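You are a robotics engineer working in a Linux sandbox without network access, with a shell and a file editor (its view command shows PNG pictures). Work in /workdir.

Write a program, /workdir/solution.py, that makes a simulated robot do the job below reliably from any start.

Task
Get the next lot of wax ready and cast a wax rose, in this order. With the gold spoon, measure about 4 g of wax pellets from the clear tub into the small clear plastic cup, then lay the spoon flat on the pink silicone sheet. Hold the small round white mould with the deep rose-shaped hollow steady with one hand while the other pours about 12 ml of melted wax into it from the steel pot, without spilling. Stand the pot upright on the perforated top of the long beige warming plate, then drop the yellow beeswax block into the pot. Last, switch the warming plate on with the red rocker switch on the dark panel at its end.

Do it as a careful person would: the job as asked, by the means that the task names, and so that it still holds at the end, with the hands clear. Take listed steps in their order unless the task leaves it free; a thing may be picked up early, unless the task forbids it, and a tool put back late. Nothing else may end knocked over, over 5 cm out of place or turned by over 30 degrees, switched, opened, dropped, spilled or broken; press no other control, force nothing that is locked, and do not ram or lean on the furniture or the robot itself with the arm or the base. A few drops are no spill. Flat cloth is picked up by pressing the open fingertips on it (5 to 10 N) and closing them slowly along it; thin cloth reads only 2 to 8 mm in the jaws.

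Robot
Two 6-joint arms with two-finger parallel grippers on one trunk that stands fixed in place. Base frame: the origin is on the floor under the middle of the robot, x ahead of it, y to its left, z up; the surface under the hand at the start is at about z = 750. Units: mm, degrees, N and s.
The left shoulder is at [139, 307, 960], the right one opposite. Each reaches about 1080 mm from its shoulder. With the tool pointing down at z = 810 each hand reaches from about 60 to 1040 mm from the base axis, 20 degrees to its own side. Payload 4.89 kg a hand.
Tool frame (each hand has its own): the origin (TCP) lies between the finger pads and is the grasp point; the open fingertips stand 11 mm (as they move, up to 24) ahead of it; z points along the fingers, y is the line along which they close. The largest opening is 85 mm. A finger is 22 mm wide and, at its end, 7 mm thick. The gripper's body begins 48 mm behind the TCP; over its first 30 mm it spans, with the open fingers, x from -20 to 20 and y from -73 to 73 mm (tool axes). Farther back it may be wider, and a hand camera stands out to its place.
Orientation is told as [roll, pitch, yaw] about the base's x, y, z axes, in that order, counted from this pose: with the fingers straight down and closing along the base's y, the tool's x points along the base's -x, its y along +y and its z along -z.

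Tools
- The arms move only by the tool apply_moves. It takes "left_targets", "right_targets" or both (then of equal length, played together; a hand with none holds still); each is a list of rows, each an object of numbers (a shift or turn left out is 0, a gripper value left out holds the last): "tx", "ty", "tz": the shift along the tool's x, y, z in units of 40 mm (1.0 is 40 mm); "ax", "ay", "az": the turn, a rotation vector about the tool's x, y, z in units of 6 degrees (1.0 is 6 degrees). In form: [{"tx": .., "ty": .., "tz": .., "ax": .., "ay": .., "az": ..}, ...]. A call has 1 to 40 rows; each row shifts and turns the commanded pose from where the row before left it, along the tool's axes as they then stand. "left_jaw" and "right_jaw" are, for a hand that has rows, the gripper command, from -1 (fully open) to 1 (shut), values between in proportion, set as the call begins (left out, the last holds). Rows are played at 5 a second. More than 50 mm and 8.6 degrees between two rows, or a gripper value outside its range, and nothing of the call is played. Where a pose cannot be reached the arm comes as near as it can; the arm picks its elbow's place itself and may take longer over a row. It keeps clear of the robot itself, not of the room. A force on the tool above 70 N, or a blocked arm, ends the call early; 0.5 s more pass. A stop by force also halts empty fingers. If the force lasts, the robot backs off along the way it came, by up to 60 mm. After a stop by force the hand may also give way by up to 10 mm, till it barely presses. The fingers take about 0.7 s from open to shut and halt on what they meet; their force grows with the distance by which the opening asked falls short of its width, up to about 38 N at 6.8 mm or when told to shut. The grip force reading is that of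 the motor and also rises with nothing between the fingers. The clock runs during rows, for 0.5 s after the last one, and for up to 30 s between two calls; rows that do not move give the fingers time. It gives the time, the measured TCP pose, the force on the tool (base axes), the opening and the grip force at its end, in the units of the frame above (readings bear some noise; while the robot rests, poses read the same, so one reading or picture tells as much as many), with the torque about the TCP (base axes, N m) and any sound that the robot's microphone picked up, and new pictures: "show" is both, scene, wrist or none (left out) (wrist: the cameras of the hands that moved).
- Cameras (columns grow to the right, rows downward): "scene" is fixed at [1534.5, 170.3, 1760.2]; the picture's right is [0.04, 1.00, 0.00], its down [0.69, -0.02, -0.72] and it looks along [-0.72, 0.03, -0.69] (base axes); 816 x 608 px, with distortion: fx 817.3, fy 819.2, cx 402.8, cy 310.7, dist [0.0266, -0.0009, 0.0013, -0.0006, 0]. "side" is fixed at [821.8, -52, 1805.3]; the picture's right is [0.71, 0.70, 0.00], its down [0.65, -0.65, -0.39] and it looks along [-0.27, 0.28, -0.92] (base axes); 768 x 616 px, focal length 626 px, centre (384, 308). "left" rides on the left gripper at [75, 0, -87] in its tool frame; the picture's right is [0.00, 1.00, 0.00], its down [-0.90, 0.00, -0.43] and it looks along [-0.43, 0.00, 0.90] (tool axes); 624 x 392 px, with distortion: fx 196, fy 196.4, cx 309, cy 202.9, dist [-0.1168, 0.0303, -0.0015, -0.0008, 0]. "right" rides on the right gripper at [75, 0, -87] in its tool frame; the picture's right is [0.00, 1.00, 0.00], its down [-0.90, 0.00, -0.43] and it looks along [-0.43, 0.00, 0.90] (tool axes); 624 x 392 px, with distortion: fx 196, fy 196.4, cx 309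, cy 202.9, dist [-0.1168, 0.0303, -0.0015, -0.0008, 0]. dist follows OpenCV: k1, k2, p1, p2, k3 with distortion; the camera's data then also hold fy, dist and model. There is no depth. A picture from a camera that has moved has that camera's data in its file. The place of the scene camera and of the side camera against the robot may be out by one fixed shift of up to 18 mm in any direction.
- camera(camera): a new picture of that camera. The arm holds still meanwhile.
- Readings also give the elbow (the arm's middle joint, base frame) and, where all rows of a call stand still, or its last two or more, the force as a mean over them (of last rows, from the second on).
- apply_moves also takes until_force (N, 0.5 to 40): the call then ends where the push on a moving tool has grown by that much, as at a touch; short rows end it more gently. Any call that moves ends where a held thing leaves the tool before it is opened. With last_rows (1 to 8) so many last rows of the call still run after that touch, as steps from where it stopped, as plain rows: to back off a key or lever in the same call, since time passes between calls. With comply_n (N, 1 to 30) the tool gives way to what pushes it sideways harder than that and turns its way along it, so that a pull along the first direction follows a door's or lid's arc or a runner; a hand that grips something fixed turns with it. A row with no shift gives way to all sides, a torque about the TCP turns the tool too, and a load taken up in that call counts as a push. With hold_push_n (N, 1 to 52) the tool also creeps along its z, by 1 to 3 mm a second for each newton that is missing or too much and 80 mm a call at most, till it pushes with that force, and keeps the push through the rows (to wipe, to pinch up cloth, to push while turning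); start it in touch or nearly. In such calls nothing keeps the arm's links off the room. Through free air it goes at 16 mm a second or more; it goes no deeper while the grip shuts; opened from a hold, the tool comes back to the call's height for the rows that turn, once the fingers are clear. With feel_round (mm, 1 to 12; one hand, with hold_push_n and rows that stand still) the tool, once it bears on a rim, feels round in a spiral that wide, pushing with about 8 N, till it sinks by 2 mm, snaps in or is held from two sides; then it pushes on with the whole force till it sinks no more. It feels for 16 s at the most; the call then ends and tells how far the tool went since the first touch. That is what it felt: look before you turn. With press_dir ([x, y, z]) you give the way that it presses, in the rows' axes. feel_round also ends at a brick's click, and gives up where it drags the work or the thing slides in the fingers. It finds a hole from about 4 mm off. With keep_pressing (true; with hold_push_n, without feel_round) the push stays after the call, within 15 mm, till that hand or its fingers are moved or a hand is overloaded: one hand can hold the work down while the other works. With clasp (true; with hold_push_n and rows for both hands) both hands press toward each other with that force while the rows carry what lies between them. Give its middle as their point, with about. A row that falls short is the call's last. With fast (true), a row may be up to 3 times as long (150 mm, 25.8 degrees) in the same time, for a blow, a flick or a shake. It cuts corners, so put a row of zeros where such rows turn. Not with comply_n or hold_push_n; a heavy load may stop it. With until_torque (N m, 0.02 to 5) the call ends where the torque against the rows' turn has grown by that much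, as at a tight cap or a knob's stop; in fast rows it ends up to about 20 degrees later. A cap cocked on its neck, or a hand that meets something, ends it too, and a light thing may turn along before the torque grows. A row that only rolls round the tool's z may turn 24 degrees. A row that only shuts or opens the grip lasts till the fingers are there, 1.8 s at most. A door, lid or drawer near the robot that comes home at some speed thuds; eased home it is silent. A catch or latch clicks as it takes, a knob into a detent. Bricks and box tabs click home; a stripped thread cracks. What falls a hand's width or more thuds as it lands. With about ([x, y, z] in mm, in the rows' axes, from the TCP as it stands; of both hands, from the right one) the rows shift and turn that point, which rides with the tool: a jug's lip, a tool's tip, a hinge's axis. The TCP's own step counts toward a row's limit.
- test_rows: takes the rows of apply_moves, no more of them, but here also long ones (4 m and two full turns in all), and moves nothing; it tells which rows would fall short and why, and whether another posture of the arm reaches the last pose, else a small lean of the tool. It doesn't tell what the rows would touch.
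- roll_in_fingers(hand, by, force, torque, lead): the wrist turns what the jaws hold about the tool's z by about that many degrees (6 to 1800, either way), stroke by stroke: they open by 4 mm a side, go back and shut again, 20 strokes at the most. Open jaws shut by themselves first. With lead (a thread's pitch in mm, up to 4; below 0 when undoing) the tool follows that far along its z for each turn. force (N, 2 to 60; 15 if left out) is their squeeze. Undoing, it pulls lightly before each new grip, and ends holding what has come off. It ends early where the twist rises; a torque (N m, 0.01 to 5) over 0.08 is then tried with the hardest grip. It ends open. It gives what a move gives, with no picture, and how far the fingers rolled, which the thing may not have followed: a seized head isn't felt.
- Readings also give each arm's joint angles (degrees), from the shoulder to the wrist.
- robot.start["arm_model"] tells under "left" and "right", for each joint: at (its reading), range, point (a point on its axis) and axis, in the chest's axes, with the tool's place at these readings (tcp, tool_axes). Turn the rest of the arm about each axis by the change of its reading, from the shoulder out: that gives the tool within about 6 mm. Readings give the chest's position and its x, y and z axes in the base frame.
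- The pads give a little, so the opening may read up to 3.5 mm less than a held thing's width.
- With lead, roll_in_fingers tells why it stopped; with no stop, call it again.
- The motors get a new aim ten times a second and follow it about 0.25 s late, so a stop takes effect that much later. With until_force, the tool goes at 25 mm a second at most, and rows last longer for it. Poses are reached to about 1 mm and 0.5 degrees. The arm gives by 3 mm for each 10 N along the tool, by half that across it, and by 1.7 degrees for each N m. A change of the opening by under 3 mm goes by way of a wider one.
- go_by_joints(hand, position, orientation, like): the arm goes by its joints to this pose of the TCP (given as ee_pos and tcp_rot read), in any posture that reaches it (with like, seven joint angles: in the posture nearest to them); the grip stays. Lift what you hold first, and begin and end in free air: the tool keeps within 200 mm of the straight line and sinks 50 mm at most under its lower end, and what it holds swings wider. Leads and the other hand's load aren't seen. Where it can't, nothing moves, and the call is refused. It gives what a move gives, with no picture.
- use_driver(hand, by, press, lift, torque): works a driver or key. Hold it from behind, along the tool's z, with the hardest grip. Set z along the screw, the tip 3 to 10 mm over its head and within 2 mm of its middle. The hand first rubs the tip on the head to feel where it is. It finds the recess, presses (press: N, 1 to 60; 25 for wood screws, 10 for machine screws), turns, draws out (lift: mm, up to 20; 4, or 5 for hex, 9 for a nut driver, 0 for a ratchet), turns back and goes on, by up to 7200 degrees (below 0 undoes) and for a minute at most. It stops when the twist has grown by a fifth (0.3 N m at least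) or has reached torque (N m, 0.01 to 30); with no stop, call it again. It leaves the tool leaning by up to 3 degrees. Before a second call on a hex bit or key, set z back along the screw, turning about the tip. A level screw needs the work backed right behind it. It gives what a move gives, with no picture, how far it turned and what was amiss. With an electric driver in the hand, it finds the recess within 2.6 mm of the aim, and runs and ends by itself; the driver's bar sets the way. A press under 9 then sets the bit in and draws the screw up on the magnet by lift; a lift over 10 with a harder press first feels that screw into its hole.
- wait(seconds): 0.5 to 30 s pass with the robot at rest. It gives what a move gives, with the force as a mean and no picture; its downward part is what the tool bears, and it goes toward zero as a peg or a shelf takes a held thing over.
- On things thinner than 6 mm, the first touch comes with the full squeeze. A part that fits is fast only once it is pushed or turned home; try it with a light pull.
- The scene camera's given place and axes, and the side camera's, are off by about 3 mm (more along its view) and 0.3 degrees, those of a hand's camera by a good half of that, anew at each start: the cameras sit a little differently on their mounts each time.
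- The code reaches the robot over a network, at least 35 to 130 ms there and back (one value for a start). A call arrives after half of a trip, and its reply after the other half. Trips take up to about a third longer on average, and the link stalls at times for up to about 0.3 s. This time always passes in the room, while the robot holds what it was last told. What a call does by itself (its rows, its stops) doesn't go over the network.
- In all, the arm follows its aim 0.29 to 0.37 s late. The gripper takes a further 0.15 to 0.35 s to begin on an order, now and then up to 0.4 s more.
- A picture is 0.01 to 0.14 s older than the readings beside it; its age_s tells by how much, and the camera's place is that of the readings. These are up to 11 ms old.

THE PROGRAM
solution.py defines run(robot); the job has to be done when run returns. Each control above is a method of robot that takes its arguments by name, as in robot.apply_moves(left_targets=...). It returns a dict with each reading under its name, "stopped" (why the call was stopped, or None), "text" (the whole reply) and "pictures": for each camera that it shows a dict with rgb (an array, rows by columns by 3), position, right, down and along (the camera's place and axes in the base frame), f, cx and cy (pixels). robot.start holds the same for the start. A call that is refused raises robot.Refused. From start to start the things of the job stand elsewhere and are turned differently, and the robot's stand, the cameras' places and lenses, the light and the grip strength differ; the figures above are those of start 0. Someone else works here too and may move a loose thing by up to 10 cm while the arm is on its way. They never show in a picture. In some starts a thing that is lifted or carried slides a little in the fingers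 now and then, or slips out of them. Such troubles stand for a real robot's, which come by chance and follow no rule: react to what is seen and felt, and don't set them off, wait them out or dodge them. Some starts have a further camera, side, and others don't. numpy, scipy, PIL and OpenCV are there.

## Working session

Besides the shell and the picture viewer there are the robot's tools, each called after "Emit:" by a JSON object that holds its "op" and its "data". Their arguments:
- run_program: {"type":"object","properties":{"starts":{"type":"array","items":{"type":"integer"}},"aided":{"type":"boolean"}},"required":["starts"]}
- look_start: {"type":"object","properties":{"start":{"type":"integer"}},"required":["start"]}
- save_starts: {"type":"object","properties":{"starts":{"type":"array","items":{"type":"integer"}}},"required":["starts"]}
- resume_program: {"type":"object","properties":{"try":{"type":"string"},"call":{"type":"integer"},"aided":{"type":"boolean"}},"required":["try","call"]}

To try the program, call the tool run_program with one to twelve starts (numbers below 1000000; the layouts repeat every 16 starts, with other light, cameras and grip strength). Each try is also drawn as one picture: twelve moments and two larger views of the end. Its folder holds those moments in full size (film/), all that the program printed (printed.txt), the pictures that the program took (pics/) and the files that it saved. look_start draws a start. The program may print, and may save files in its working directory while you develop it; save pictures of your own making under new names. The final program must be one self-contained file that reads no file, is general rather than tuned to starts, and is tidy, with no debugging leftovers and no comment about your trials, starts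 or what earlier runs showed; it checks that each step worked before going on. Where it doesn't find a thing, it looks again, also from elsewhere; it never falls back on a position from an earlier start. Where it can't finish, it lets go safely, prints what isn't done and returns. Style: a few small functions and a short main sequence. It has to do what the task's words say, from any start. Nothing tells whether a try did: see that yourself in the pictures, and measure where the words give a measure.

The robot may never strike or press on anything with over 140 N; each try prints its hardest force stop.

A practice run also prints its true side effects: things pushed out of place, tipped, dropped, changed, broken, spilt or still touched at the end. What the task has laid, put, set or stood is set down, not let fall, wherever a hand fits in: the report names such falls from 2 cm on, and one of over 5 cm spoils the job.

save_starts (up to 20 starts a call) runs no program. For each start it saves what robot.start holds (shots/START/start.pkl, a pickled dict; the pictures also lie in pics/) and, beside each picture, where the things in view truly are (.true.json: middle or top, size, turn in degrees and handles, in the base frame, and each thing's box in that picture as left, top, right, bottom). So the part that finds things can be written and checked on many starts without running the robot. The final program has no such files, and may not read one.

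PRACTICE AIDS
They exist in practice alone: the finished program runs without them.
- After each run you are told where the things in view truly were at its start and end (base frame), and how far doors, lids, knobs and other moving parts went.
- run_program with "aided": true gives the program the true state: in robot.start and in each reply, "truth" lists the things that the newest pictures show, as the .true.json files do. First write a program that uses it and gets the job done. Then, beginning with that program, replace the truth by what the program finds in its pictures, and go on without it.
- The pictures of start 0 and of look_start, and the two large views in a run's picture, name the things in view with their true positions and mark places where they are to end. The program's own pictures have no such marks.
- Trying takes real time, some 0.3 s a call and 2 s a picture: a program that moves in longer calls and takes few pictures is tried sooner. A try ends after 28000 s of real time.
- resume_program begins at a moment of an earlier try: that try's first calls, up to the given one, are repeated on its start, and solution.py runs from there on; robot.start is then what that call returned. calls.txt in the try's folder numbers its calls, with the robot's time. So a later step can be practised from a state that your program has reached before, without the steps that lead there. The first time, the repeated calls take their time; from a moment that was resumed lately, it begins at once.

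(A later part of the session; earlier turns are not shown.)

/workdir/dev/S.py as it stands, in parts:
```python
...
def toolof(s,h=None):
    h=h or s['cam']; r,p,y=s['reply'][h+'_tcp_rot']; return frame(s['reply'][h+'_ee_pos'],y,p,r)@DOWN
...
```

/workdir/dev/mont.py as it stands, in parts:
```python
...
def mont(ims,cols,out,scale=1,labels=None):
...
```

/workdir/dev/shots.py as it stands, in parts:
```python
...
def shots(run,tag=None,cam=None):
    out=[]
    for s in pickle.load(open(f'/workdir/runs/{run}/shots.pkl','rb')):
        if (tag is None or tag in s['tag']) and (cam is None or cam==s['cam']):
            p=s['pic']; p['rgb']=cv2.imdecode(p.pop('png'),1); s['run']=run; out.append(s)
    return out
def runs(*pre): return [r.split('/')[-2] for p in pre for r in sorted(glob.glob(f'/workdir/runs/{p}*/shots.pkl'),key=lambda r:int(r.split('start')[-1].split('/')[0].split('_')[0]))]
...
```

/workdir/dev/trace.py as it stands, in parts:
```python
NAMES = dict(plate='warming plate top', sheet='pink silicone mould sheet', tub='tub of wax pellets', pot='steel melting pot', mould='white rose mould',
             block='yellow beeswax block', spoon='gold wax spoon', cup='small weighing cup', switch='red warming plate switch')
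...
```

Emit:
{"op": "run_program", "data": {"starts": [32,37,42,43,12,35,38,39,46,51], "aided": true}}

```text
start 32: the program ran to its end; ended at 527 s after 197 calls; force stops 0; side effects: something was spilt; picture: runs/014_start32/film.png
truly, at the start (base frame, mm): gold wax spoon middle [354.0, 311.0, 753.0], turned 86.0 degrees; tub of wax pellets middle [455.0, 546.0, 785.0], turned 37.0 degrees; small weighing cup middle [530.0, 136.0, 773.0], turned -88.0 degrees; pink silicone mould sheet middle [849.0, 475.0, 754.0], turned -89.0 degrees; steel melting pot middle [500.0, -90.0, 788.0], turned -90.0 degrees; white rose mould middle [623.0, -62.0, 768.0], turned 1.0 degrees; warming plate top top [776.0, 248.0, 859.0], turned -90.0 degrees; yellow beeswax block middle [490.0, 302.0, 758.0], turned 68.0 degrees; warming plate middle [788.0, 263.0, 804.0], turned -88.0 degrees; white wax petal middle [741.0, 621.0, 771.0], turned -73.0 degrees; white petal veiner middle [741.0, 621.0, 760.0], turned -73.0 degrees
truly, at the end (base frame, mm): gold wax spoon middle [354.0, 311.0, 753.0], turned 86.0 degrees; tub of wax pellets middle [455.0, 546.0, 785.0], turned 37.0 degrees; small weighing cup middle [530.0, 136.0, 773.0], turned -88.0 degrees; pink silicone mould sheet middle [849.0, 475.0, 754.0], turned -89.0 degrees; steel melting pot middle [496.0, -67.0, 788.0], turned -92.0 degrees; white rose mould middle [623.0, -62.0, 768.0], turned 1.0 degrees; warming plate top top [776.0, 248.0, 859.0], turned -90.0 degrees; yellow beeswax block middle [490.0, 302.0, 758.0], turned 68.0 degrees; fan button middle [804.0, 41.0, 779.0], slid to -0.0 (shut 0.0, open 2.0); warming plate cord middle [699.0, -240.0, 757.0]; blue hand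 fan middle [825.0, 47.0, 768.0], turned -74.0 degrees; fan rotor middle [873.0, 61.0, 768.0], turned to 0.0 degrees (shut 0.0, open 360.0); warming plate middle [788.0, 263.0, 804.0], turned -88.0 degrees
truly, parts that move: fan button slides from 0 (shut) to 2 (open) mm: -0 at the start, -0 to -0 on the way, -0 at the end; dial turns from 0 (shut) to 355 (open) degrees: 0 at the start, 0 to 0 on the way, 0 at the end; ring clamp screw turns from 0 (shut) to 360 (open) degrees: 0 at the start, 0 to 0 on the way, 0 at the end; microscope carriage slides from 0 (shut) to 85 (open) mm: 0.1 at the start, 0.1 to 0.1 on the way, 0.1 at the end; sprung tweezer leaf turns from 0 (shut) to 6 (open) degrees: -0 at the start, -0 to -0 on the way, -0 at the end; fan rotor turns from 0 (shut) to 360 (open) degrees: 0 at the start, 0 to 0 on the way, 0 at the end; wick case lid turns from 0 (shut) to 125 (open) degrees: -0 at the start, -0 to -0 on the way, -0 at the end

start 37: the program ran to its end; ended at 521 s after 194 calls; force stops 0; side effects: none; picture: runs/014_start37/film.png
truly, at the start (base frame, mm): gold wax spoon middle [548.0, 517.0, 753.0], turned 42.0 degrees; tub of wax pellets middle [557.0, 308.0, 785.0], turned -74.0 degrees; small weighing cup middle [508.0, 184.0, 773.0], turned -155.0 degrees; pink silicone mould sheet middle [850.0, 475.0, 754.0], turned -89.0 degrees; steel melting pot middle [500.0, -90.0, 788.0], turned -90.0 degrees; white rose mould middle [364.0, -251.0, 768.0], turned -128.0 degrees; warming plate top top [777.0, 247.0, 859.0], turned -90.0 degrees; yellow beeswax block middle [366.0, 108.0, 758.0], turned -130.0 degrees; warming plate middle [788.0, 263.0, 804.0], turned -88.0 degrees; white wax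 petal middle [741.0, 621.0, 771.0], turned -73.0 degrees; white petal veiner middle [741.0, 621.0, 760.0], turned -73.0 degrees; fan button middle [804.0, 41.0, 779.0], slid to -0.0 (shut 0.0, open 2.0); orange modelling tool middle [817.0, 588.0, 760.0], turned -132.0 degrees; warming plate cord middle [699.0, -240.0, 757.0]; blue hand fan middle [825.0, 47.0, 768.0], turned -74.0 degrees; hot plate knob middle [785.0, 688.0, 773.0], turned to 0.0 degrees (shut 0.0, open 240.0)
truly, at the end (base frame, mm): gold wax spoon middle [548.0, 517.0, 753.0], turned 42.0 degrees; tub of wax pellets middle [557.0, 308.0, 785.0], turned -74.0 degrees; small weighing cup middle [508.0, 184.0, 773.0], turned -155.0 degrees; pink silicone mould sheet middle [850.0, 475.0, 754.0], turned -89.0 degrees; steel melting pot middle [527.0, -74.0, 788.0], turned -99.0 degrees; white rose mould middle [364.0, -251.0, 768.0], turned -128.0 degrees; warming plate top top [777.0, 247.0, 859.0], turned -90.0 degrees; yellow beeswax block middle [366.0, 108.0, 758.0], turned -130.0 degrees; fan button middle [804.0, 41.0, 779.0], slid to -0.0 (shut 0.0, open 2.0); blue hand fan middle [825.0, 47.0, 768.0], turned -74.0 degrees; warming plate cord middle [699.0, -240.0, 757.0]; fan rotor middle [873.0, 61.0, 768.0], turned to 0.0 degrees (shut 0.0, open 360.0); warming plate middle [788.0, 263.0, 804.0], turned -88.0 degrees
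truly, parts that move: fan button slides from 0 (shut) to 2 (open) mm: -0 at the start, -0 to -0 on the way, -0 at the end; hot plate knob turns from 0 (shut) to 240 (open) degrees: 0 at the start, 0 to 0 on the way, 0 at the end; dial turns from 0 (shut) to 355 (open) degrees: 0 at the start, 0 to 0 on the way, 0 at the end; ring clamp screw turns from 0 (shut) to 360 (open) degrees: 0 at the start, 0 to 0 on the way, 0 at the end; microscope carriage slides from 0 (shut) to 85 (open) mm: 0.1 at the start, 0.1 to 0.1 on the way, 0.1 at the end; sprung tweezer leaf turns from 0 (shut) to 6 (open) degrees: -0 at the start, -0 to -0 on the way, -0 at the end; fan rotor turns from 0 (shut) to 360 (open) degrees: 0 at the start, 0 to 0 on the way, 0 at the end; wick case lid turns from 0 (shut) to 125 (open) degrees: -0 at the start, -0 to -0 on the way, -0 at the end

start 42: the program ran to its end; ended at 511 s after 198 calls; force stops 0; side effects: none; picture: runs/014_start42/film.png
truly, at the start (base frame, mm): gold wax spoon middle [490.0, 263.0, 753.0], turned 144.0 degrees; tub of wax pellets middle [467.0, 514.0, 785.0], turned 170.0 degrees; small weighing cup middle [598.0, 424.0, 773.0], turned 154.0 degrees; pink silicone mould sheet middle [800.0, 475.0, 754.0], turned -89.0 degrees; steel melting pot middle [519.0, 25.0, 788.0], turned 94.0 degrees; white rose mould middle [434.0, -336.0, 768.0], turned -44.0 degrees; warming plate top top [727.0, 247.0, 859.0], turned -90.0 degrees; yellow beeswax block middle [326.0, -108.0, 758.0], turned 62.0 degrees; red warming plate switch middle [787.0, 412.0, 781.0], turned to -10.0 degrees (shut -10.0, open 10.0); fan button middle [754.0, 41.0, 779.0], slid to -0.0 (shut 0.0, open 2.0);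 white wax petal middle [691.0, 621.0, 771.0], turned -73.0 degrees; warming plate cord middle [649.0, -240.0, 757.0]; white petal veiner middle [691.0, 621.0, 760.0], turned -73.0 degrees; blue hand fan middle [775.0, 47.0, 768.0], turned -74.0 degrees; hot plate knob middle [735.0, 688.0, 773.0], turned to 0.0 degrees (shut 0.0, open 240.0); orange modelling tool middle [767.0, 588.0, 760.0], turned -132.0 degrees
truly, at the end (base frame, mm): gold wax spoon middle [490.0, 263.0, 753.0], turned 144.0 degrees; tub of wax pellets middle [467.0, 514.0, 785.0], turned 170.0 degrees; small weighing cup middle [598.0, 424.0, 773.0], turned 154.0 degrees; pink silicone mould sheet middle [800.0, 475.0, 754.0], turned -89.0 degrees; steel melting pot middle [515.0, 14.0, 788.0], turned 86.0 degrees; white rose mould middle [434.0, -336.0, 768.0], turned -44.0 degrees; warming plate top top [727.0, 247.0, 859.0], turned -90.0 degrees; yellow beeswax block middle [326.0, -108.0, 758.0], turned 62.0 degrees; red warming plate switch middle [787.0, 412.0, 781.0], turned to -10.0 degrees (shut -10.0, open 10.0); fan button middle [754.0, 41.0, 779.0], slid to -0.0 (shut 0.0, open 2.0); blue hand fan middle [775.0, 47.0, 768.0], turned -74.0 degrees; warming plate cord middle [649.0, -240.0, 757.0]; fan rotor middle [823.0, 61.0, 768.0], turned to 0.0 degrees (shut 0.0, open 360.0); warming plate middle [738.0, 263.0, 804.0], turned -88.0 degrees; white wax petal middle [691.0, 621.0, 771.0], turned -73.0 degrees; white petal veiner middle [691.0, 621.0, 760.0], turned -73.0 degrees
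truly, parts that move: red warming plate switch turns from -10 (shut) to 10 (open) degrees: -10 at the start, -10 to -10 on the way, -10 at the end; fan button slides from 0 (shut) to 2 (open) mm: -0 at the start, -0 to -0 on the way, -0 at the end; hot plate knob turns from 0 (shut) to 240 (open) degrees: 0 at the start, 0 to 0 on the way, 0 at the end; dial turns from 0 (shut) to 355 (open) degrees: 0 at the start, 0 to 0 on the way, 0 at the end; ring clamp screw turns from 0 (shut) to 360 (open) degrees: 0 at the start, 0 to 0 on the way, 0 at the end; microscope carriage slides from 0 (shut) to 85 (open) mm: 0.1 at the start, 0.1 to 0.1 on the way, 0.1 at the end; sprung tweezer leaf turns from 0 (shut) to 6 (open) degrees: -0 at the start, -0 to -0 on the way, -0 at the end; fan rotor turns from 0 (shut) to 360 (open) degrees: 0 at the start, 0 to 0 on the way, 0 at the end

start 43: the program ran to its end; ended at 524 s after 184 calls; force stops 0; side effects: none; picture: runs/014_start43/film.png
truly, at the start (base frame, mm): gold wax spoon middle [498.0, 595.0, 753.0], turned 143.0 degrees; tub of wax pellets middle [580.0, 327.0, 785.0], turned 172.0 degrees; small weighing cup middle [577.0, 156.0, 773.0], turned 168.0 degrees; pink silicone mould sheet middle [850.0, 525.0, 754.0], turned -89.0 degrees; steel melting pot middle [449.0, -9.0, 788.0], turned 163.0 degrees; white rose mould middle [458.0, -205.0, 768.0], turned -73.0 degrees; warming plate top top [777.0, 297.0, 859.0], turned -90.0 degrees; yellow beeswax block middle [496.0, 215.0, 758.0], turned 56.0 degrees; red warming plate switch middle [837.0, 462.0, 781.0], turned to -10.0 degrees (shut -10.0, open 10.0); warming plate cord middle [699.0, -190.0, 757.0]; warming plate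 plus key middle [752.0, 458.0, 781.0], slid to -0.0 (shut 0.0, open 2.0); white wax petal middle [741.0, 671.0, 771.0], turned -73.0 degrees; white petal veiner middle [741.0, 671.0, 760.0], turned -73.0 degrees; fan button middle [804.0, 91.0, 779.0], slid to -0.0 (shut 0.0, open 2.0); orange modelling tool middle [817.0, 638.0, 760.0], turned -132.0 degrees; hot plate knob middle [785.0, 738.0, 773.0], turned to 0.0 degrees (shut 0.0, open 240.0)
truly, at the end (base frame, mm): gold wax spoon middle [498.0, 595.0, 753.0], turned 143.0 degrees; tub of wax pellets middle [580.0, 327.0, 785.0], turned 172.0 degrees; small weighing cup middle [577.0, 156.0, 773.0], turned 168.0 degrees; pink silicone mould sheet middle [850.0, 525.0, 754.0], turned -89.0 degrees; steel melting pot middle [440.0, -43.0, 788.0], turned 162.0 degrees; white rose mould middle [458.0, -205.0, 768.0], turned -73.0 degrees; warming plate top top [777.0, 297.0, 859.0], turned -90.0 degrees; yellow beeswax block middle [496.0, 215.0, 758.0], turned 56.0 degrees; red warming plate switch middle [837.0, 462.0, 781.0], turned to -10.0 degrees (shut -10.0, open 10.0); warming plate cord middle [699.0, -190.0, 757.0]; fan button middle [804.0, 91.0, 779.0], slid to -0.0 (shut 0.0, open 2.0); warming plate plus key middle [752.0, 458.0, 781.0], slid to -0.0 (shut 0.0, open 2.0); blue hand fan middle [825.0, 97.0, 768.0], turned -74.0 degrees; warming plate middle [788.0, 313.0, 804.0], turned -88.0 degrees
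truly, parts that move: red warming plate switch turns from -10 (shut) to 10 (open) degrees: -10 at the start, -10 to -10 on the way, -10 at the end; warming plate plus key slides from 0 (shut) to 2 (open) mm: -0 at the start, -0 to -0 on the way, -0 at the end; fan button slides from 0 (shut) to 2 (open) mm: -0 at the start, -0 to -0 on the way, -0 at the end; hot plate knob turns from 0 (shut) to 240 (open) degrees: 0 at the start, 0 to 0 on the way, 0 at the end; dial turns from 0 (shut) to 355 (open) degrees: 0 at the start, 0 to 0 on the way, 0 at the end; ring clamp screw turns from 0 (shut) to 360 (open) degrees: 0 at the start, 0 to 0 on the way, 0 at the end; microscope carriage slides from 0 (shut) to 85 (open) mm: 0.1 at the start, 0.1 to 0.1 on the way, 0.1 at the end; sprung tweezer leaf turns from 0 (shut) to 6 (open) degrees: -0 at the start, -0 to -0 on the way, -0 at the end

start 12: the program ran to its end; ended at 196 s after 76 calls; force stops 0; side effects: none; picture: runs/014_start12/film.png
truly, at the start (base frame, mm): gold wax spoon middle [444.0, 347.0, 753.0], turned -67.0 degrees; tub of wax pellets middle [524.0, 500.0, 785.0], turned 176.0 degrees; small weighing cup middle [607.0, 274.0, 773.0], turned 130.0 degrees; pink silicone mould sheet middle [850.0, 475.0, 754.0], turned -89.0 degrees; steel melting pot middle [495.0, -47.0, 788.0], turned -21.0 degrees; white rose mould middle [474.0, -329.0, 768.0], turned -98.0 degrees; warming plate top top [777.0, 247.0, 859.0], turned -90.0 degrees; yellow beeswax block middle [356.0, 132.0, 758.0], turned 26.0 degrees; warming plate cord middle [699.0, -240.0, 757.0]; fan button middle [804.0, 41.0, 779.0], slid to -0.0 (shut 0.0, open 2.0); blue hand fan middle [825.0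, 47.0, 768.0], turned -74.0 degrees; white wax petal middle [741.0, 621.0, 771.0], turned -73.0 degrees; warming plate middle [788.0, 263.0, 804.0], turned -88.0 degrees
truly, at the end (base frame, mm): gold wax spoon middle [444.0, 347.0, 753.0], turned -67.0 degrees; tub of wax pellets middle [524.0, 500.0, 785.0], turned 176.0 degrees; small weighing cup middle [607.0, 274.0, 773.0], turned 130.0 degrees; pink silicone mould sheet middle [850.0, 475.0, 754.0], turned -89.0 degrees; steel melting pot middle [507.0, -18.0, 788.0], turned -22.0 degrees; white rose mould middle [474.0, -329.0, 768.0], turned -98.0 degrees; warming plate top top [777.0, 247.0, 859.0], turned -90.0 degrees; yellow beeswax block middle [356.0, 132.0, 758.0], turned 26.0 degrees; fan button middle [804.0, 41.0, 779.0], slid to -0.0 (shut 0.0, open 2.0); blue hand fan middle [825.0, 47.0, 768.0], turned -74.0 degrees; warming plate cord middle [699.0, -240.0, 757.0]; fan rotor middle [873.0, 61.0, 768.0], turned to 0.0 degrees (shut 0.0, open 360.0); warming plate middle [788.0, 263.0, 804.0], turned -88.0 degrees; wick case lid middle [968.0, -206.0, 785.0], turned to -0.0 degrees (shut 0.0, open 125.0)
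truly, parts that move: fan button slides from 0 (shut) to 2 (open) mm: -0 at the start, -0 to -0 on the way, -0 at the end; dial turns from 0 (shut) to 355 (open) degrees: 0 at the start, 0 to 0 on the way, 0 at the end; ring clamp screw turns from 0 (shut) to 360 (open) degrees: 0 at the start, 0 to 0 on the way, 0 at the end; microscope carriage slides from 0 (shut) to 85 (open) mm: 0.1 at the start, 0.1 to 0.1 on the way, 0.1 at the end; sprung tweezer leaf turns from 0 (shut) to 6 (open) degrees: -0 at the start, -0 to -0 on the way, -0 at the end; fan rotor turns from 0 (shut) to 360 (open) degrees: 0 at the start, 0 to 0 on the way, 0 at the end; wick case lid turns from 0 (shut) to 125 (open) degrees: -0 at the start, -0 to -0 on the way, -0 at the end; top drawer unit drawer slides from 0 (shut) to 535 (open) mm: 0 at the start, 0 to 0 on the way, 0 at the end
withdraw: the right hand did not get there (out of reach)
withdraw: the right hand did not get there (out of reach)
withdraw: the right hand did not get there (out of reach)
withdraw: the right hand did not get there (out of reach)
withdraw: the right hand did not get there (out of reach)

start 35: the program ran to its end; ended at 542 s after 198 calls; force stops 0; side effects: none; picture: runs/014_start35/film.png
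truly, at the start (base frame, mm): gold wax spoon middle [386.0, 268.0, 753.0], turned 47.0 degrees; tub of wax pellets middle [433.0, 557.0, 785.0], turned -58.0 degrees; small weighing cup middle [585.0, 162.0, 773.0], turned 107.0 degrees; pink silicone mould sheet middle [850.0, 525.0, 754.0], turned -89.0 degrees; steel melting pot middle [553.0, -52.0, 788.0], turned -96.0 degrees; white rose mould middle [450.0, -280.0, 768.0], turned -144.0 degrees; warming plate top top [777.0, 297.0, 859.0], turned -90.0 degrees; yellow beeswax block middle [379.0, 80.0, 758.0], turned -103.0 degrees; red warming plate switch middle [837.0, 462.0, 781.0], turned to -10.0 degrees (shut -10.0, open 10.0); warming plate cord middle [699.0, -190.0, 757.0]; warming plate minus key middle [727.0, 457.0, 781.0], slid to -0.0 (shut 0.0, open 2.0); warming plate plus key middle [752.0, 458.0, 781.0], slid to -0.0 (shut 0.0, open 2.0); warming plate middle [788.0, 313.0, 804.0], turned -88.0 degrees; fan button middle [804.0, 91.0, 779.0], slid to -0.0 (shut 0.0, open 2.0)
truly, at the end (base frame, mm): gold wax spoon middle [386.0, 268.0, 753.0], turned 47.0 degrees; tub of wax pellets middle [433.0, 557.0, 785.0], turned -58.0 degrees; small weighing cup middle [585.0, 162.0, 773.0], turned 107.0 degrees; pink silicone mould sheet middle [850.0, 525.0, 754.0], turned -89.0 degrees; steel melting pot middle [567.0, -40.0, 788.0], turned -101.0 degrees; white rose mould middle [450.0, -280.0, 768.0], turned -144.0 degrees; warming plate top top [777.0, 297.0, 859.0], turned -90.0 degrees; yellow beeswax block middle [379.0, 80.0, 758.0], turned -103.0 degrees; red warming plate switch middle [837.0, 462.0, 781.0], turned to -10.0 degrees (shut -10.0, open 10.0); fan button middle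 [804.0, 91.0, 779.0], slid to -0.0 (shut 0.0, open 2.0); blue hand fan middle [825.0, 97.0, 768.0], turned -74.0 degrees; warming plate cord middle [699.0, -190.0, 757.0]; fan rotor middle [873.0, 111.0, 768.0], turned to 0.0 degrees (shut 0.0, open 360.0); warming plate minus key middle [727.0, 457.0, 781.0], slid to -0.0 (shut 0.0, open 2.0); warming plate plus key middle [752.0, 458.0, 781.0], slid to -0.0 (shut 0.0, open 2.0); warming plate middle [788.0, 313.0, 804.0], turned -88.0 degrees
truly, parts that move: red warming plate switch turns from -10 (shut) to 10 (open) degrees: -10 at the start, -10 to -10 on the way, -10 at the end; warming plate minus key slides from 0 (shut) to 2 (open) mm: -0 at the start, -0 to -0 on the way, -0 at the end; warming plate plus key slides from 0 (shut) to 2 (open) mm: -0 at the start, -0 to -0 on the way, -0 at the end; fan button slides from 0 (shut) to 2 (open) mm: -0 at the start, -0 to -0 on the way, -0 at the end; dial turns from 0 (shut) to 355 (open) degrees: 0 at the start, 0 to 0 on the way, 0 at the end; ring clamp screw turns from 0 (shut) to 360 (open) degrees: 0 at the start, 0 to 0 on the way, 0 at the end; microscope carriage slides from 0 (shut) to 85 (open) mm: 0.1 at the start, 0.1 to 0.1 on the way, 0.1 at the end; sprung tweezer leaf turns from 0 (shut) to 6 (open) degrees: -0 at the start, -0 to -0 on the way, -0 at the end

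start 38: the program ran to its end; ended at 567 s after 198 calls; force stops 0; side effects: none; picture: runs/014_start38/film.png
truly, at the start (base frame, mm): gold wax spoon middle [349.0, 208.0, 753.0], turned 91.0 degrees; tub of wax pellets middle [533.0, 591.0, 785.0], turned -13.0 degrees; small weighing cup middle [623.0, 143.0, 773.0], turned -114.0 degrees; pink silicone mould sheet middle [850.0, 525.0, 754.0], turned -89.0 degrees; steel melting pot middle [505.0, -38.0, 788.0], turned -180.0 degrees; white rose mould middle [614.0, -264.0, 768.0], turned -58.0 degrees; warming plate top top [777.0, 297.0, 859.0], turned -90.0 degrees; yellow beeswax block middle [509.0, 221.0, 758.0], turned -104.0 degrees; red warming plate switch middle [837.0, 462.0, 781.0], turned to -10.0 degrees (shut -10.0, open 10.0); warming plate cord middle [699.0, -190.0, 757.0]; warming plate middle [788.0, 313.0, 804.0], turned -88.0 degrees; white wax petal middle [741.0, 671.0, 771.0], turned -73.0 degrees; fan button middle [804.0, 91.0, 779.0], slid to -0.0 (shut 0.0, open 2.0)
truly, at the end (base frame, mm): gold wax spoon middle [349.0, 208.0, 753.0], turned 91.0 degrees; tub of wax pellets middle [533.0, 591.0, 785.0], turned -13.0 degrees; small weighing cup middle [623.0, 143.0, 773.0], turned -114.0 degrees; pink silicone mould sheet middle [850.0, 525.0, 754.0], turned -89.0 degrees; steel melting pot middle [509.0, -74.0, 788.0], turned -173.0 degrees; white rose mould middle [614.0, -264.0, 768.0], turned -58.0 degrees; warming plate top top [777.0, 297.0, 859.0], turned -90.0 degrees; yellow beeswax block middle [509.0, 221.0, 758.0], turned -104.0 degrees; red warming plate switch middle [837.0, 462.0, 781.0], turned to -10.0 degrees (shut -10.0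, open 10.0); warming plate cord middle [699.0, -190.0, 757.0]; fan button middle [804.0, 91.0, 779.0], slid to -0.0 (shut 0.0, open 2.0); blue hand fan middle [825.0, 97.0, 768.0], turned -74.0 degrees; fan rotor middle [873.0, 111.0, 768.0], turned to 0.0 degrees (shut 0.0, open 360.0); warming plate middle [788.0, 313.0, 804.0], turned -88.0 degrees; dial middle [800.0, -340.0, 798.0], turned to 0.0 degrees (shut 0.0, open 355.0); kitchen timer middle [800.0, -340.0, 767.0], turned -90.0 degrees
truly, parts that move: red warming plate switch turns from -10 (shut) to 10 (open) degrees: -10 at the start, -10 to -10 on the way, -10 at the end; fan button slides from 0 (shut) to 2 (open) mm: -0 at the start, -0 to -0 on the way, -0 at the end; dial turns from 0 (shut) to 355 (open) degrees: 0 at the start, 0 to 0 on the way, 0 at the end; ring clamp screw turns from 0 (shut) to 360 (open) degrees: 0 at the start, 0 to 0 on the way, 0 at the end; microscope carriage slides from 0 (shut) to 85 (open) mm: 0.1 at the start, 0.1 to 0.1 on the way, 0.1 at the end; sprung tweezer leaf turns from 0 (shut) to 6 (open) degrees: -0 at the start, -0 to -0 on the way, -0 at the end; fan rotor turns from 0 (shut) to 360 (open) degrees: 0 at the start, 0 to 0 on the way, 0 at the end; wick case lid turns from 0 (shut) to 125 (open) degrees: -0 at the start, -0 to -0 on the way, -0 at the end

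start 39: the program ran to its end; ended at 542 s after 188 calls; force stops 0; side effects: none; picture: runs/014_start39/film.png
truly, at the start (base frame, mm): gold wax spoon middle [498.0, 470.0, 753.0], turned 167.0 degrees; tub of wax pellets middle [587.0, 590.0, 785.0], turned -156.0 degrees; small weighing cup middle [616.0, 173.0, 773.0], turned 26.0 degrees; pink silicone mould sheet middle [850.0, 525.0, 754.0], turned -89.0 degrees; steel melting pot middle [459.0, 41.0, 788.0], turned 178.0 degrees; white rose mould middle [418.0, -266.0, 768.0], turned 138.0 degrees; warming plate top top [777.0, 297.0, 859.0], turned -90.0 degrees; yellow beeswax block middle [354.0, 169.0, 758.0], turned 75.0 degrees; red warming plate switch middle [837.0, 462.0, 781.0], turned to -10.0 degrees (shut -10.0, open 10.0)
truly, at the end (base frame, mm): gold wax spoon middle [498.0, 470.0, 753.0], turned 167.0 degrees; tub of wax pellets middle [587.0, 590.0, 785.0], turned -156.0 degrees; small weighing cup middle [616.0, 173.0, 773.0], turned 26.0 degrees; pink silicone mould sheet middle [850.0, 525.0, 754.0], turned -89.0 degrees; steel melting pot middle [464.0, 3.0, 788.0], turned 178.0 degrees; white rose mould middle [418.0, -266.0, 768.0], turned 138.0 degrees; warming plate top top [777.0, 297.0, 859.0], turned -90.0 degrees; yellow beeswax block middle [354.0, 169.0, 758.0], turned 75.0 degrees; red warming plate switch middle [837.0, 462.0, 781.0], turned to -10.0 degrees (shut -10.0, open 10.0); fan button middle [804.0, 91.0, 779.0], slid to -0.0 (shut 0.0, open 2.0); warming plate cord middle [699.0, -190.0, 757.0]; blue hand fan middle [825.0, 97.0, 768.0], turned -74.0 degrees; fan rotor middle [873.0, 111.0, 768.0], turned to 0.0 degrees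 (shut 0.0, open 360.0); warming plate middle [788.0, 313.0, 804.0], turned -88.0 degrees
truly, parts that move: red warming plate switch turns from -10 (shut) to 10 (open) degrees: -10 at the start, -10 to -10 on the way, -10 at the end; fan button slides from 0 (shut) to 2 (open) mm: -0 at the start, -0 to -0 on the way, -0 at the end; dial turns from 0 (shut) to 355 (open) degrees: 0 at the start, 0 to 0 on the way, 0 at the end; ring clamp screw turns from 0 (shut) to 360 (open) degrees: 0 at the start, 0 to 0 on the way, 0 at the end; microscope carriage slides from 0 (shut) to 85 (open) mm: 0.1 at the start, 0.1 to 0.1 on the way, 0.1 at the end; sprung tweezer leaf turns from 0 (shut) to 6 (open) degrees: -0 at the start, -0 to -0 on the way, -0 at the end; fan rotor turns from 0 (shut) to 360 (open) degrees: 0 at the start, 0 to 0 on the way, 0 at the end; top drawer unit drawer slides from 0 (shut) to 535 (open) mm: 0 at the start, 0 to 0 on the way, 0 at the end

start 46: the program ran to its end; ended at 519 s after 198 calls; force stops 0; side effects: none; picture: runs/014_start46/film.png
truly, at the start (base frame, mm): gold wax spoon middle [447.0, 224.0, 753.0], turned 164.0 degrees; tub of wax pellets middle [473.0, 437.0, 785.0], turned -160.0 degrees; small weighing cup middle [652.0, 90.0, 773.0], turned -159.0 degrees; pink silicone mould sheet middle [900.0, 475.0, 754.0], turned -89.0 degrees; steel melting pot middle [479.0, -221.0, 788.0], turned -80.0 degrees; white rose mould middle [673.0, -76.0, 768.0], turned 9.0 degrees; warming plate top top [827.0, 247.0, 859.0], turned -90.0 degrees; yellow beeswax block middle [451.0, 90.0, 758.0], turned 68.0 degrees; warming plate middle [838.0, 263.0, 804.0], turned -88.0 degrees; white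 wax petal middle [791.0, 621.0, 771.0], turned -73.0 degrees; white petal veiner middle [791.0, 621.0, 760.0], turned -73.0 degrees; orange modelling tool middle [867.0, 588.0, 760.0], turned -132.0 degrees; hot plate knob middle [835.0, 688.0, 773.0], turned to 0.0 degrees (shut 0.0, open 240.0)
truly, at the end (base frame, mm): gold wax spoon middle [447.0, 224.0, 753.0], turned 164.0 degrees; tub of wax pellets middle [473.0, 437.0, 785.0], turned -160.0 degrees; small weighing cup middle [652.0, 90.0, 773.0], turned -159.0 degrees; pink silicone mould sheet middle [900.0, 475.0, 754.0], turned -89.0 degrees; steel melting pot middle [481.0, -216.0, 788.0], turned -78.0 degrees; white rose mould middle [673.0, -76.0, 768.0], turned 9.0 degrees; warming plate top top [827.0, 247.0, 859.0], turned -90.0 degrees; yellow beeswax block middle [451.0, 90.0, 758.0], turned 68.0 degrees; warming plate cord middle [749.0, -240.0, 757.0]
truly, parts that move: hot plate knob turns from 0 (shut) to 240 (open) degrees: 0 at the start, 0 to 0 on the way, 0 at the end; dial turns from 0 (shut) to 355 (open) degrees: 0 at the start, 0 to 0 on the way, 0 at the end; ring clamp screw turns from 0 (shut) to 360 (open) degrees: 0 at the start, 0 to 0 on the way, 0 at the end; microscope carriage slides from 0 (shut) to 85 (open) mm: 0.1 at the start, 0.1 to 0.1 on the way, 0.1 at the end; sprung tweezer leaf turns from 0 (shut) to 6 (open) degrees: -0 at the start, -0 to -0 on the way, -0 at the end; fan button slides from 0 (shut) to 2 (open) mm: -0 at the start, -0 to -0 on the way, -0 at the end

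start 51: the program ran to its end; ended at 529 s after 198 calls; force stops 0; side effects: none; picture: runs/014_start51/film.png
truly, at the start (base frame, mm): gold wax spoon middle [386.0, 268.0, 753.0], turned 47.0 degrees; tub of wax pellets middle [433.0, 557.0, 785.0], turned -58.0 degrees; small weighing cup middle [585.0, 162.0, 773.0], turned 107.0 degrees; pink silicone mould sheet middle [849.0, 525.0, 754.0], turned -89.0 degrees; steel melting pot middle [553.0, -52.0, 788.0], turned -96.0 degrees; white rose mould middle [450.0, -280.0, 768.0], turned -143.0 degrees; warming plate top top [776.0, 298.0, 859.0], turned -90.0 degrees; yellow beeswax block middle [379.0, 80.0, 758.0], turned -103.0 degrees; warming plate cord middle [699.0, -190.0, 757.0]
truly, at the end (base frame, mm): gold wax spoon middle [386.0, 268.0, 753.0], turned 47.0 degrees; tub of wax pellets middle [433.0, 557.0, 785.0], turned -58.0 degrees; small weighing cup middle [585.0, 162.0, 773.0], turned 107.0 degrees; pink silicone mould sheet middle [849.0, 525.0, 754.0], turned -89.0 degrees; steel melting pot middle [548.0, -40.0, 788.0], turned -96.0 degrees; white rose mould middle [450.0, -280.0, 768.0], turned -143.0 degrees; warming plate top top [776.0, 298.0, 859.0], turned -90.0 degrees; yellow beeswax block middle [379.0, 80.0, 758.0], turned -103.0 degrees; fan button middle [804.0, 91.0, 779.0], slid to -0.0 (shut 0.0, open 2.0); warming plate cord middle [699.0, -190.0, 757.0]; blue hand fan middle [825.0, 97.0, 768.0], turned -74.0 degrees; fan rotor middle [873.0, 111.0, 768.0], turned to 0.0 degrees (shut 0.0, open 360.0); warming plate middle [788.0, 313.0, 804.0], turned -88.0 degrees
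truly, parts that move: fan button slides from 0 (shut) to 2 (open) mm: -0 at the start, -0 to -0 on the way, -0 at the end; dial turns from 0 (shut) to 355 (open) degrees: 0 at the start, 0 to 0 on the way, 0 at the end; microscope carriage slides from 0 (shut) to 85 (open) mm: 0.1 at the start, 0.1 to 0.1 on the way, 0.1 at the end; sprung tweezer leaf turns from 0 (shut) to 6 (open) degrees: -0 at the start, -0 to -0 on the way, -0 at the end; fan rotor turns from 0 (shut) to 360 (open) degrees: 0 at the start, 0 to 0 on the way, 0 at the end; top drawer unit drawer slides from 0 (shut) to 535 (open) mm: 0 at the start, 0 to 0 on the way, 0 at the end; wick case lid turns from 0 (shut) to 125 (open) degrees: -0 at the start, -0 to -0 on the way, -0 at the end
```

```bash
cd /workdir; cat > dev/an1.py <<'E'
import sys; sys.path.insert(0,'/workdir')
from dev.D import *
exec(open('/workdir/dev/exp1.py').read().split('def true_pot')[0])
import collections
res=collections.defaultdict(list)
for r in runs(sys.argv[1]):
    cur=collections.defaultdict(list)
    for s in shots(r,tag='true_pot'):
        t=s['truth'].get(NAMES['pot'])
        if not t or not s['held']: continue
        P=toolof(s)@inv(s['grip']); c=(inv(P)@np.r_[t['centre'],1])[:3]; h=(inv(P)@np.r_[t['handles'][0],1])[:3]
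        d=h-c; pitch=np.degrees(np.arctan2(d[2],d[0]))-17.3; exp=np.degrees(np.arccos(min(P[2,2],1)))
        cur[s['extra']['v']].append((pitch,t['tilt']-exp,c,s['reply']['right_gripper_width'],s['reply']['right_grip_force'],h))
    for v,L in cur.items(): res[v].append((r[9:],L))
for v in res:
    print('==',v,'pitch | tilt excess (tilted shots) | handle first->last | width | force')
    for r,L in res[v]:
        print(r.ljust(3),' '.join('%.0f'%l[0] for l in L[1::2]),'|',' '.join('%.0f'%l[1] for l in L[2::2]),'|',L[1][5].round().astype(int),L[-1][5].round().astype(int),'|',' '.join('%.1f'%L[k][3] for k in(0,1,-1)),'|',' '.join('%.0f'%L[k][4] for k in (0,1,-1)))
E
python dev/an1.py 014; grep -h FAILED runs/014*/log.txt | sort | uniq -c
```

```text
== A40 pitch | tilt excess (tilted shots) | handle first->last | width | force
12  5 5 5 5 4 | 0 0 0 0 | [138   0  76] [137   0  76] | 36.3 35.9 35.2 | 22 22 21
32  4 4 4 0 -0 | -0 -0 -0 0 | [138   0  76] [137   0  73] | 36.4 35.8 35.2 | 42 42 42
35  5 4 4 4 3 | -0 -0 -0 -0 | [138   0  76] [137   0  75] | 36.4 36.0 35.9 | 27 27 27
37  4 4 5 5 4 | 0 0 0 0 | [138   0  76] [137   0  76] | 36.5 36.1 36.1 | 29 28 29
38  4 4 2 2 2 | 0 -1 -1 -1 | [138   0  75] [138   0  74] | 36.2 36.0 35.0 | 32 32 32
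39  4 4 3 3 3 | 0 0 0 0 | [138   0  75] [138   0  75] | 36.6 36.2 35.6 | 27 26 27
42  4 5 4 2 2 | 0 -0 0 0 | [138   0  75] [138   0  75] | 36.4 36.0 35.6 | 34 34 34
43  5 3 4 4 4 | 0 0 -0 0 | [138   0  76] [137   0  75] | 36.3 35.9 35.7 | 34 34 34
46  5 5 5 5 5 | 0 0 -0 0 | [138   0  75] [138   0  75] | 36.4 36.4 35.9 | 23 24 24
51  5 5 5 5 5 | 0 0 1 0 | [138   0  75] [138   0  75] | 36.3 35.9 35.9 | 33 32 32
== A40soft pitch | tilt excess (tilted shots) | handle first->last | width | force
12  7 6 6 6 | -1 -2 -2 | [131   0  74] [129  -2  72] | 36.8 35.3 35.3 | 9 5 6
32  5 5 5 4 5 | -0 0 0 0 | [137   0  75] [137   1  76] | 36.3 36.3 36.1 | 11 10 10
35  10 10 12 11 11 | 1 -0 0 -0 | [133   0  70] [129  -3  69] | 36.8 37.3 37.3 | 14 14 15
37  5 4 5 5 | 0 0 -3 -3 | [138   0  75] [134  -1  74] | 36.2 35.9 35.1 | 12 10 8
38  5 5 6 | -0 0 | [138   0  76] [133  -1  74] | 36.7 36.3 35.8 | 8 7 6
39  5 |  | [138   1  75] [138   1  75] | 36.7 36.1 36.1 | 10 10 10
42  5 5 5 6 5 | 0 0 0 -2 | [137   0  76] [133  -2  74] | 36.9 36.4 35.7 | 11 8 6
43  5 5 | -5 | [138   0  75] [134  -2  74] | 36.6 36.6 35.6 | 10 9 6
46  4 4 4 4 5 | -0 -1 -1 -2 | [139   0  76] [138  -2  75] | 36.5 35.8 35.8 | 5 4 5
51  5 5 5 5 5 | 0 0 -0 -0 | [138   0  76] [137  -1  75] | 36.8 36.4 36.0 | 9 8 7
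== F pitch | tilt excess (tilted shots) | handle first->last | width | force
32  -5 -6 -6 -5 -5 | 0 0 0 -0 | [141   0  65] [141   0  65] | 34.1 34.1 34.1 | 27 28 28
35  -4 -5 -4 -4 -4 | -0 -0 0 0 | [140   0  66] [140  -1  66] | 34.3 34.3 34.3 | 12 12 12
37  -5 -5 -5 -5 -5 | 0 -0 0 0 | [141   0  65] [141   0  65] | 34.4 34.4 33.8 | 15 15 16
38  -5 -5 -5 -5 -5 | 0 -0 1 0 | [142   0  65] [141   0  65] | 34.3 34.3 34.0 | 17 17 17
39  -5 -5 -5 -6 -5 | 1 1 0 0 | [141   0  65] [140   0  65] | 33.9 33.9 33.9 | 13 13 12
42  -4 -5 -5 -5 -5 | 1 0 1 0 | [140  -1  66] [140   0  66] | 34.5 34.5 34.5 | 20 20 20
43  -5 -5 -5 -5 -5 | -0 -0 0 -0 | [140   0  65] [140   0  65] | 34.4 34.4 34.1 | 19 19 20
46  -3 -3 -3 -3 -4 | 0 -0 0 -0 | [140   0  68] [140   1  67] | 34.8 34.8 34.2 | 12 10 10
51  -5 -5 -5 -5 -5 | 0 0 0 0 | [142   1  65] [141   0  65] | 34.1 34.1 34.0 | 19 19 19
== E pitch | tilt excess (tilted shots) | handle first->last | width | force
32  1 1 1 1 1 | -0 0 0 0 | [142   0  71] [141   0  71] | 30.5 30.5 30.5 | 29 28 29
35  2 2 2 3 3 | -0 -0 0 0 | [141  -1  71] [140   0  72] | 30.5 30.5 30.5 | 14 14 14
37  2 2 3 3 3 | 0 -0 0 0 | [140  -1  71] [140  -1  72] | 30.4 30.4 30.4 | 18 17 17
38  0 1 1 2 2 | -0 0 -0 0 | [141   0  69] [141   0  71] | 30.4 30.4 30.4 | 19 19 18
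39  1 2 2 2 3 | 0 -0 0 -0 | [141   0  71] [141   0  72] | 31.0 31.0 31.0 | 14 14 14
42  1 2 2 2 3 | 0 0 -0 0 | [141   0  70] [140   0  72] | 30.4 30.4 30.4 | 22 22 22
43  1 2 2 2 2 | 0 0 0 -0 | [141   1  70] [141   0  72] | 30.2 30.2 30.2 | 21 21 21
46  1 2 2 3 3 | 0 -0 -1 -1 | [141   0  70] [140   0  72] | 30.4 30.4 31.0 | 10 11 11
51  1 2 2 2 2 | 0 0 0 -0 | [141   0  71] [140   0  72] | 30.3 30.3 30.3 | 21 22 21
== C pitch | tilt excess (tilted shots) | handle first->last | width | force
32  -5 9 8 8 7 | 11 10 10 11 | [142   3  64] [134   0  55] | 11.8 11.8 10.2 | 42 42 42
35  -4 -4 -4 -4 -5 | -4 -4 -4 -3 | [142  -1  63] [142   5  61] | 12.0 12.0 11.6 | 26 27 27
37  -4 -6 -6 -5 -5 | -3 -3 -3 -3 | [142   0  64] [140  13  57] | 12.0 12.0 10.6 | 30 30 30
38  -4 -4 -5 -5 -4 | -4 -4 -4 -4 | [143   2  64] [140  15  61] | 11.9 11.9 10.4 | 32 32 32
39  -5 -5 -5 -5 -5 | -4 -4 -4 -4 | [142   2  63] [143   2  63] | 12.2 12.2 12.2 | 27 26 26
42  -5 -5 -5 -5 -5 | -4 -4 -4 -4 | [143   4  63] [142   3  64] | 11.9 11.8 11.8 | 35 35 35
43  -5 -3 -0 -0 -0 | -4 -7 -7 -7 | [143   4  63] [140  21  67] | 11.7 11.7 10.3 | 34 34 34
46  -4 -5 -4 -5 -5 | -4 -4 -4 -3 | [142   3  63] [142   3  62] | 11.6 11.6 11.6 | 23 24 24
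51  -4 -4 -4 -4 -5 | -4 -4 -4 -4 | [143   2  63] [143   3  63] | 11.8 12.1 12.1 | 34 34 34
== S pitch | tilt excess (tilted shots) | handle first->last | width | force
32  -1 -1 -1 -1 -1 | 0 0 0 -0 | [139   0  69] [139   1  68] | 36.7 36.7 36.7 | 42 42 42
35  0 0 0 0 -0 | 0 0 0 0 | [141  -1  69] [141   0  68] | 36.9 36.9 36.9 | 26 27 27
37  -1 -1 -1 -1 -2 | 0 0 0 0 | [140   0  69] [137   0  70] | 36.2 36.2 34.8 | 29 29 30
38  -0 -0 -0 -0 0 | 0 0 0 0 | [140   0  68] [140   0  68] | 37.4 37.4 37.4 | 32 31 32
39  -1 -0 -1 -1 -0 | 0 0 0 0 | [142   0  68] [141   0  69] | 37.3 37.3 36.6 | 27 27 27
42  -1 -1 -1 -1 -1 | 1 -1 -1 -1 | [140  -1  68] [140  -1  68] | 36.6 36.6 36.2 | 34 34 31
43  -1 -0 -0 -1 -1 | 0 0 0 0 | [141  -1  68] [141   0  68] | 37.0 37.0 37.0 | 34 33 34
46  -0 -1 -0 -1 -1 | -1 -0 -1 -0 | [142   0  68] [141   1  69] | 37.7 37.7 37.7 | 24 23 24
51  -0 -1 -1 -1 -1 | -1 -1 -1 -1 | [141   1  69] [139  -1  69] | 37.0 37.3 36.0 | 33 33 29
      5 >> FAILED the pot slipped out of the right hand
      5 >> FAILED the right hand did not get there (out of reach)
      1 >> FAILED the right hand has no clear way
      4 >> FAILED the right hand has no room to work
```

```bash
cd /workdir; for s in 12 37 38 39 43; do grep -B2 "slipped" runs/014_start$s/log.txt | cut -c1-230 | tail -3 | head -2; done; for s in 32 46 39; do awk '/>> truth F/{f++} {a[NR]=$0} f==1&&!d{d=1; for(i=NR-5;i<=NR;i++)print a[i]} />> end F/{for(i=NR-6;i<=NR-3;i++)print a[i]}' runs/014_start$s/log.txt | cut -c1-200; done
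cat > /tmp/a.py <<'E'
import sys; sys.path.insert(0,'/workdir')
from dev.D import *
ims=[]
for r in ('014_start32','014_start46'):
    S=shots(r,tag='true_pot')
    for v in 'FE':
        L=[s for s in S if s['extra']['v']==v]; ims+=[bgr(L[1] if r[-1]=='2' else L[2])]
mont(ims,2,'/tmp/m.png',1.1)
E
python /tmp/a.py
```

```text
>> truth A40soft 171.5 tilt 7 c [34.0, 2.0, 31.0] h [129.0, -2.0, 72.0] w 35.3 5.7
64 175.3 one_variant r 29 [543.0, -18.7, 851.6] [-46.5, 29.7, -49.0] F [0.8, -0.2, -1.2] w 32.0 0.3 ['stopped in row 16 (right hand): the held thing left the tool; the commanded pose is now the measured one']
>> truth A40soft 95.8 tilt 37 c [37.0, 2.0, 36.0] h [134.0, -1.0, 74.0] w 35.1 7.7
35 97.6 one_variant r 19 [530.8, -125.4, 848.4] [-35.0, 34.6, -111.6] F [-0.1, 0.4, -0.1] w 48.0 0.1 ['stopped in row 6 (right hand): the held thing left the tool; the commanded pose is now the measured one']
>> truth A40soft 547.2 tilt 6 c [37.0, 1.0, 33.0] h [133.0, -1.0, 74.0] w 35.8 6.1
193 551.1 one_variant r 29 [479.0, -86.5, 849.7] [-47.0, 29.2, 155.8] F [-1.0, -0.7, -2.3] w 34.5 2.5 ['stopped in row 17 (right hand): the held thing left the tool; the commanded pose is now the measured one']
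150 428.1 one_variant/travel r 4 [423.4, 37.1, 836.9] [0.1, 39.9, 179.0] F [-0.3, 0.4, -1.2] w 36.1 9.3 
151 432.2 one_variant r 29 [422.7, -6.4, 850.8] [-47.7, 29.5, 150.8] F [-0.4, -0.3, -0.7] w 37.0 0.3 ['stopped in row 18 (right hand): the held thing left the tool; the commanded pose is now the measured one']
>> truth A40soft 64.5 tilt 7 c [38.0, 3.0, 34.0] h [134.0, -2.0, 74.0] w 35.6 6.4
25 68.1 one_variant r 29 [402.7, -37.4, 849.1] [-44.0, 30.8, 136.7] F [0.4, -0.9, -2.2] w 34.1 2.2 ['stopped in row 15 (right hand): the held thing left the tool; the commanded pose is now the measured one']
13 40.6 one_variant/travel r 16 [500.3, -149.4, 862.3] [-0.2, 22.0, -89.8] F [-0.1, 0.2, 0.2] w 56.3 0.0 
14 42.0 one_variant r 3 [501.7, -130.7, 813.0] [-0.1, 21.9, -89.8] F [-0.4, 0.5, -0.2] w 56.3 0.1 
15 43.7 one_variant r 3 [501.4, -119.8, 789.0] [-0.1, 21.9, -89.8] F [0.2, 0.8, 0.0] w 56.3 0.0 
16 46.2 one_variant r 6 [501.5, -119.9, 788.3] [-0.1, 21.7, -90.0] F [0.1, -0.1, 0.2] w 34.1 27.5 
17 47.1 one_variant/true_pot/look r 1 [501.5, -119.9, 788.3] [-0.1, 21.7, -90.0] F [0.6, -0.1, 0.6] w 34.1 26.9 
>> truth F 47.1 tilt 5 c [39.0, -0.0, 44.0] h [141.0, 0.0, 65.0] w 34.1 26.9
38 105.9 one_variant/set_down r 5 [500.1, -120.3, 800.4] [0.0, 21.9, -90.1] F [-0.4, 0.3, -2.6] w 34.1 27.9 
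39 109.3 one_variant/set_down r 22 [498.6, -120.5, 783.8] [0.0, 21.9, -90.1] F [-0.1, -0.3, -1.7] w 34.1 27.4 ["stopped in row 14 (right hand): the force on the tool changed by as much as was asked; t
40 111.6 one_variant/set_down/let_go r 5 [498.7, -120.5, 783.9] [0.0, 21.9, -90.1] F [-0.7, -0.6, -0.8] w 50.9 0.0 
41 113.5 one_variant/set_down/let_go r 6 [500.4, -151.5, 858.2] [0.0, 21.9, -90.1] F [0.1, 0.1, 0.0] w 50.9 0.0 
137 363.2 one_variant/travel r 14 [487.3, -275.5, 863.3] [-0.2, 21.8, -81.2] F [1.1, -0.2, -0.6] w 56.6 0.0 
138 364.5 one_variant r 3 [484.1, -256.3, 811.7] [-0.2, 21.8, -81.1] F [-0.3, 0.6, -0.5] w 56.6 0.0 
139 366.2 one_variant r 3 [483.5, -247.3, 788.1] [0.0, 22.2, -81.0] F [-0.6, -0.1, -0.7] w 56.6 0.0 
140 368.7 one_variant r 6 [483.2, -247.3, 787.5] [0.0, 21.9, -81.0] F [-0.6, 0.0, -0.1] w 34.8 11.3 
141 369.6 one_variant/true_pot/look r 1 [483.2, -247.3, 787.5] [0.0, 21.9, -81.0] F [-0.1, -0.1, -0.3] w 34.8 11.5 
>> truth F 369.6 tilt 2 c [39.0, -0.0, 42.0] h [140.0, 0.0, 68.0] w 34.8 11.5
162 428.2 one_variant/set_down r 5 [483.4, -247.3, 800.8] [0.2, 22.1, -80.8] F [-0.4, -0.7, -2.3] w 34.2 9.7 
163 431.6 one_variant/set_down r 22 [483.4, -247.4, 784.9] [0.1, 22.1, -80.8] F [-0.1, -0.5, -1.3] w 34.2 9.0 ["stopped in row 14 (right hand): the force on the tool changed by as much as was asked; t
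164 433.7 one_variant/set_down/let_go r 5 [482.9, -246.2, 784.5] [0.1, 22.1, -80.8] F [0.5, -0.4, 0.2] w 50.6 0.0 
165 435.6 one_variant/set_down/let_go r 6 [487.7, -277.1, 859.2] [0.2, 22.1, -80.8] F [0.9, -0.4, 0.4] w 50.6 0.0 
157 456.6 one_variant/travel r 2 [398.7, 8.2, 863.1] [0.3, 21.9, 178.1] F [0.1, 0.2, 0.4] w 56.8 0.0 
158 458.0 one_variant r 3 [419.3, 6.4, 812.5] [0.3, 21.9, 178.1] F [0.4, 0.4, 0.5] w 56.8 0.0 
159 459.8 one_variant r 3 [429.1, 6.0, 788.7] [0.2, 21.9, 178.1] F [-0.2, 0.2, 0.0] w 56.8 0.2 
160 462.3 one_variant r 6 [429.9, 6.0, 788.2] [0.2, 21.7, 178.1] F [0.8, -0.5, -0.1] w 33.9 12.4 
161 463.2 one_variant/true_pot/look r 1 [429.9, 6.0, 788.2] [0.2, 21.7, 178.1] F [-0.3, -0.2, -0.2] w 33.9 12.6 
>> truth F 463.2 tilt 5 c [39.0, -0.0, 43.0] h [141.0, 0.0, 65.0] w 33.9 12.6
183 526.6 one_variant/set_down r 22 [429.4, 4.8, 783.8] [0.1, 22.0, 178.0] F [0.4, -0.1, -2.0] w 33.9 12.7 ["stopped in row 14 (right hand): the force on the tool changed by as much as was asked; the 
184 528.7 one_variant/set_down/let_go r 5 [429.4, 4.8, 783.9] [0.1, 22.0, 178.0] F [-0.9, 0.0, 0.2] w 50.2 0.0 
185 530.7 one_variant/set_down/let_go r 6 [399.4, 6.5, 858.2] [0.1, 22.0, 178.0] F [0.2, 0.2, 0.1] w 50.2 0.0 
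186 539.5 one_variant/travel r 40 [571.4, 4.3, 1075.0] [0.1, 0.5, 4.5] F [0.7, -0.4, 1.2] w 50.2 0.0 
```

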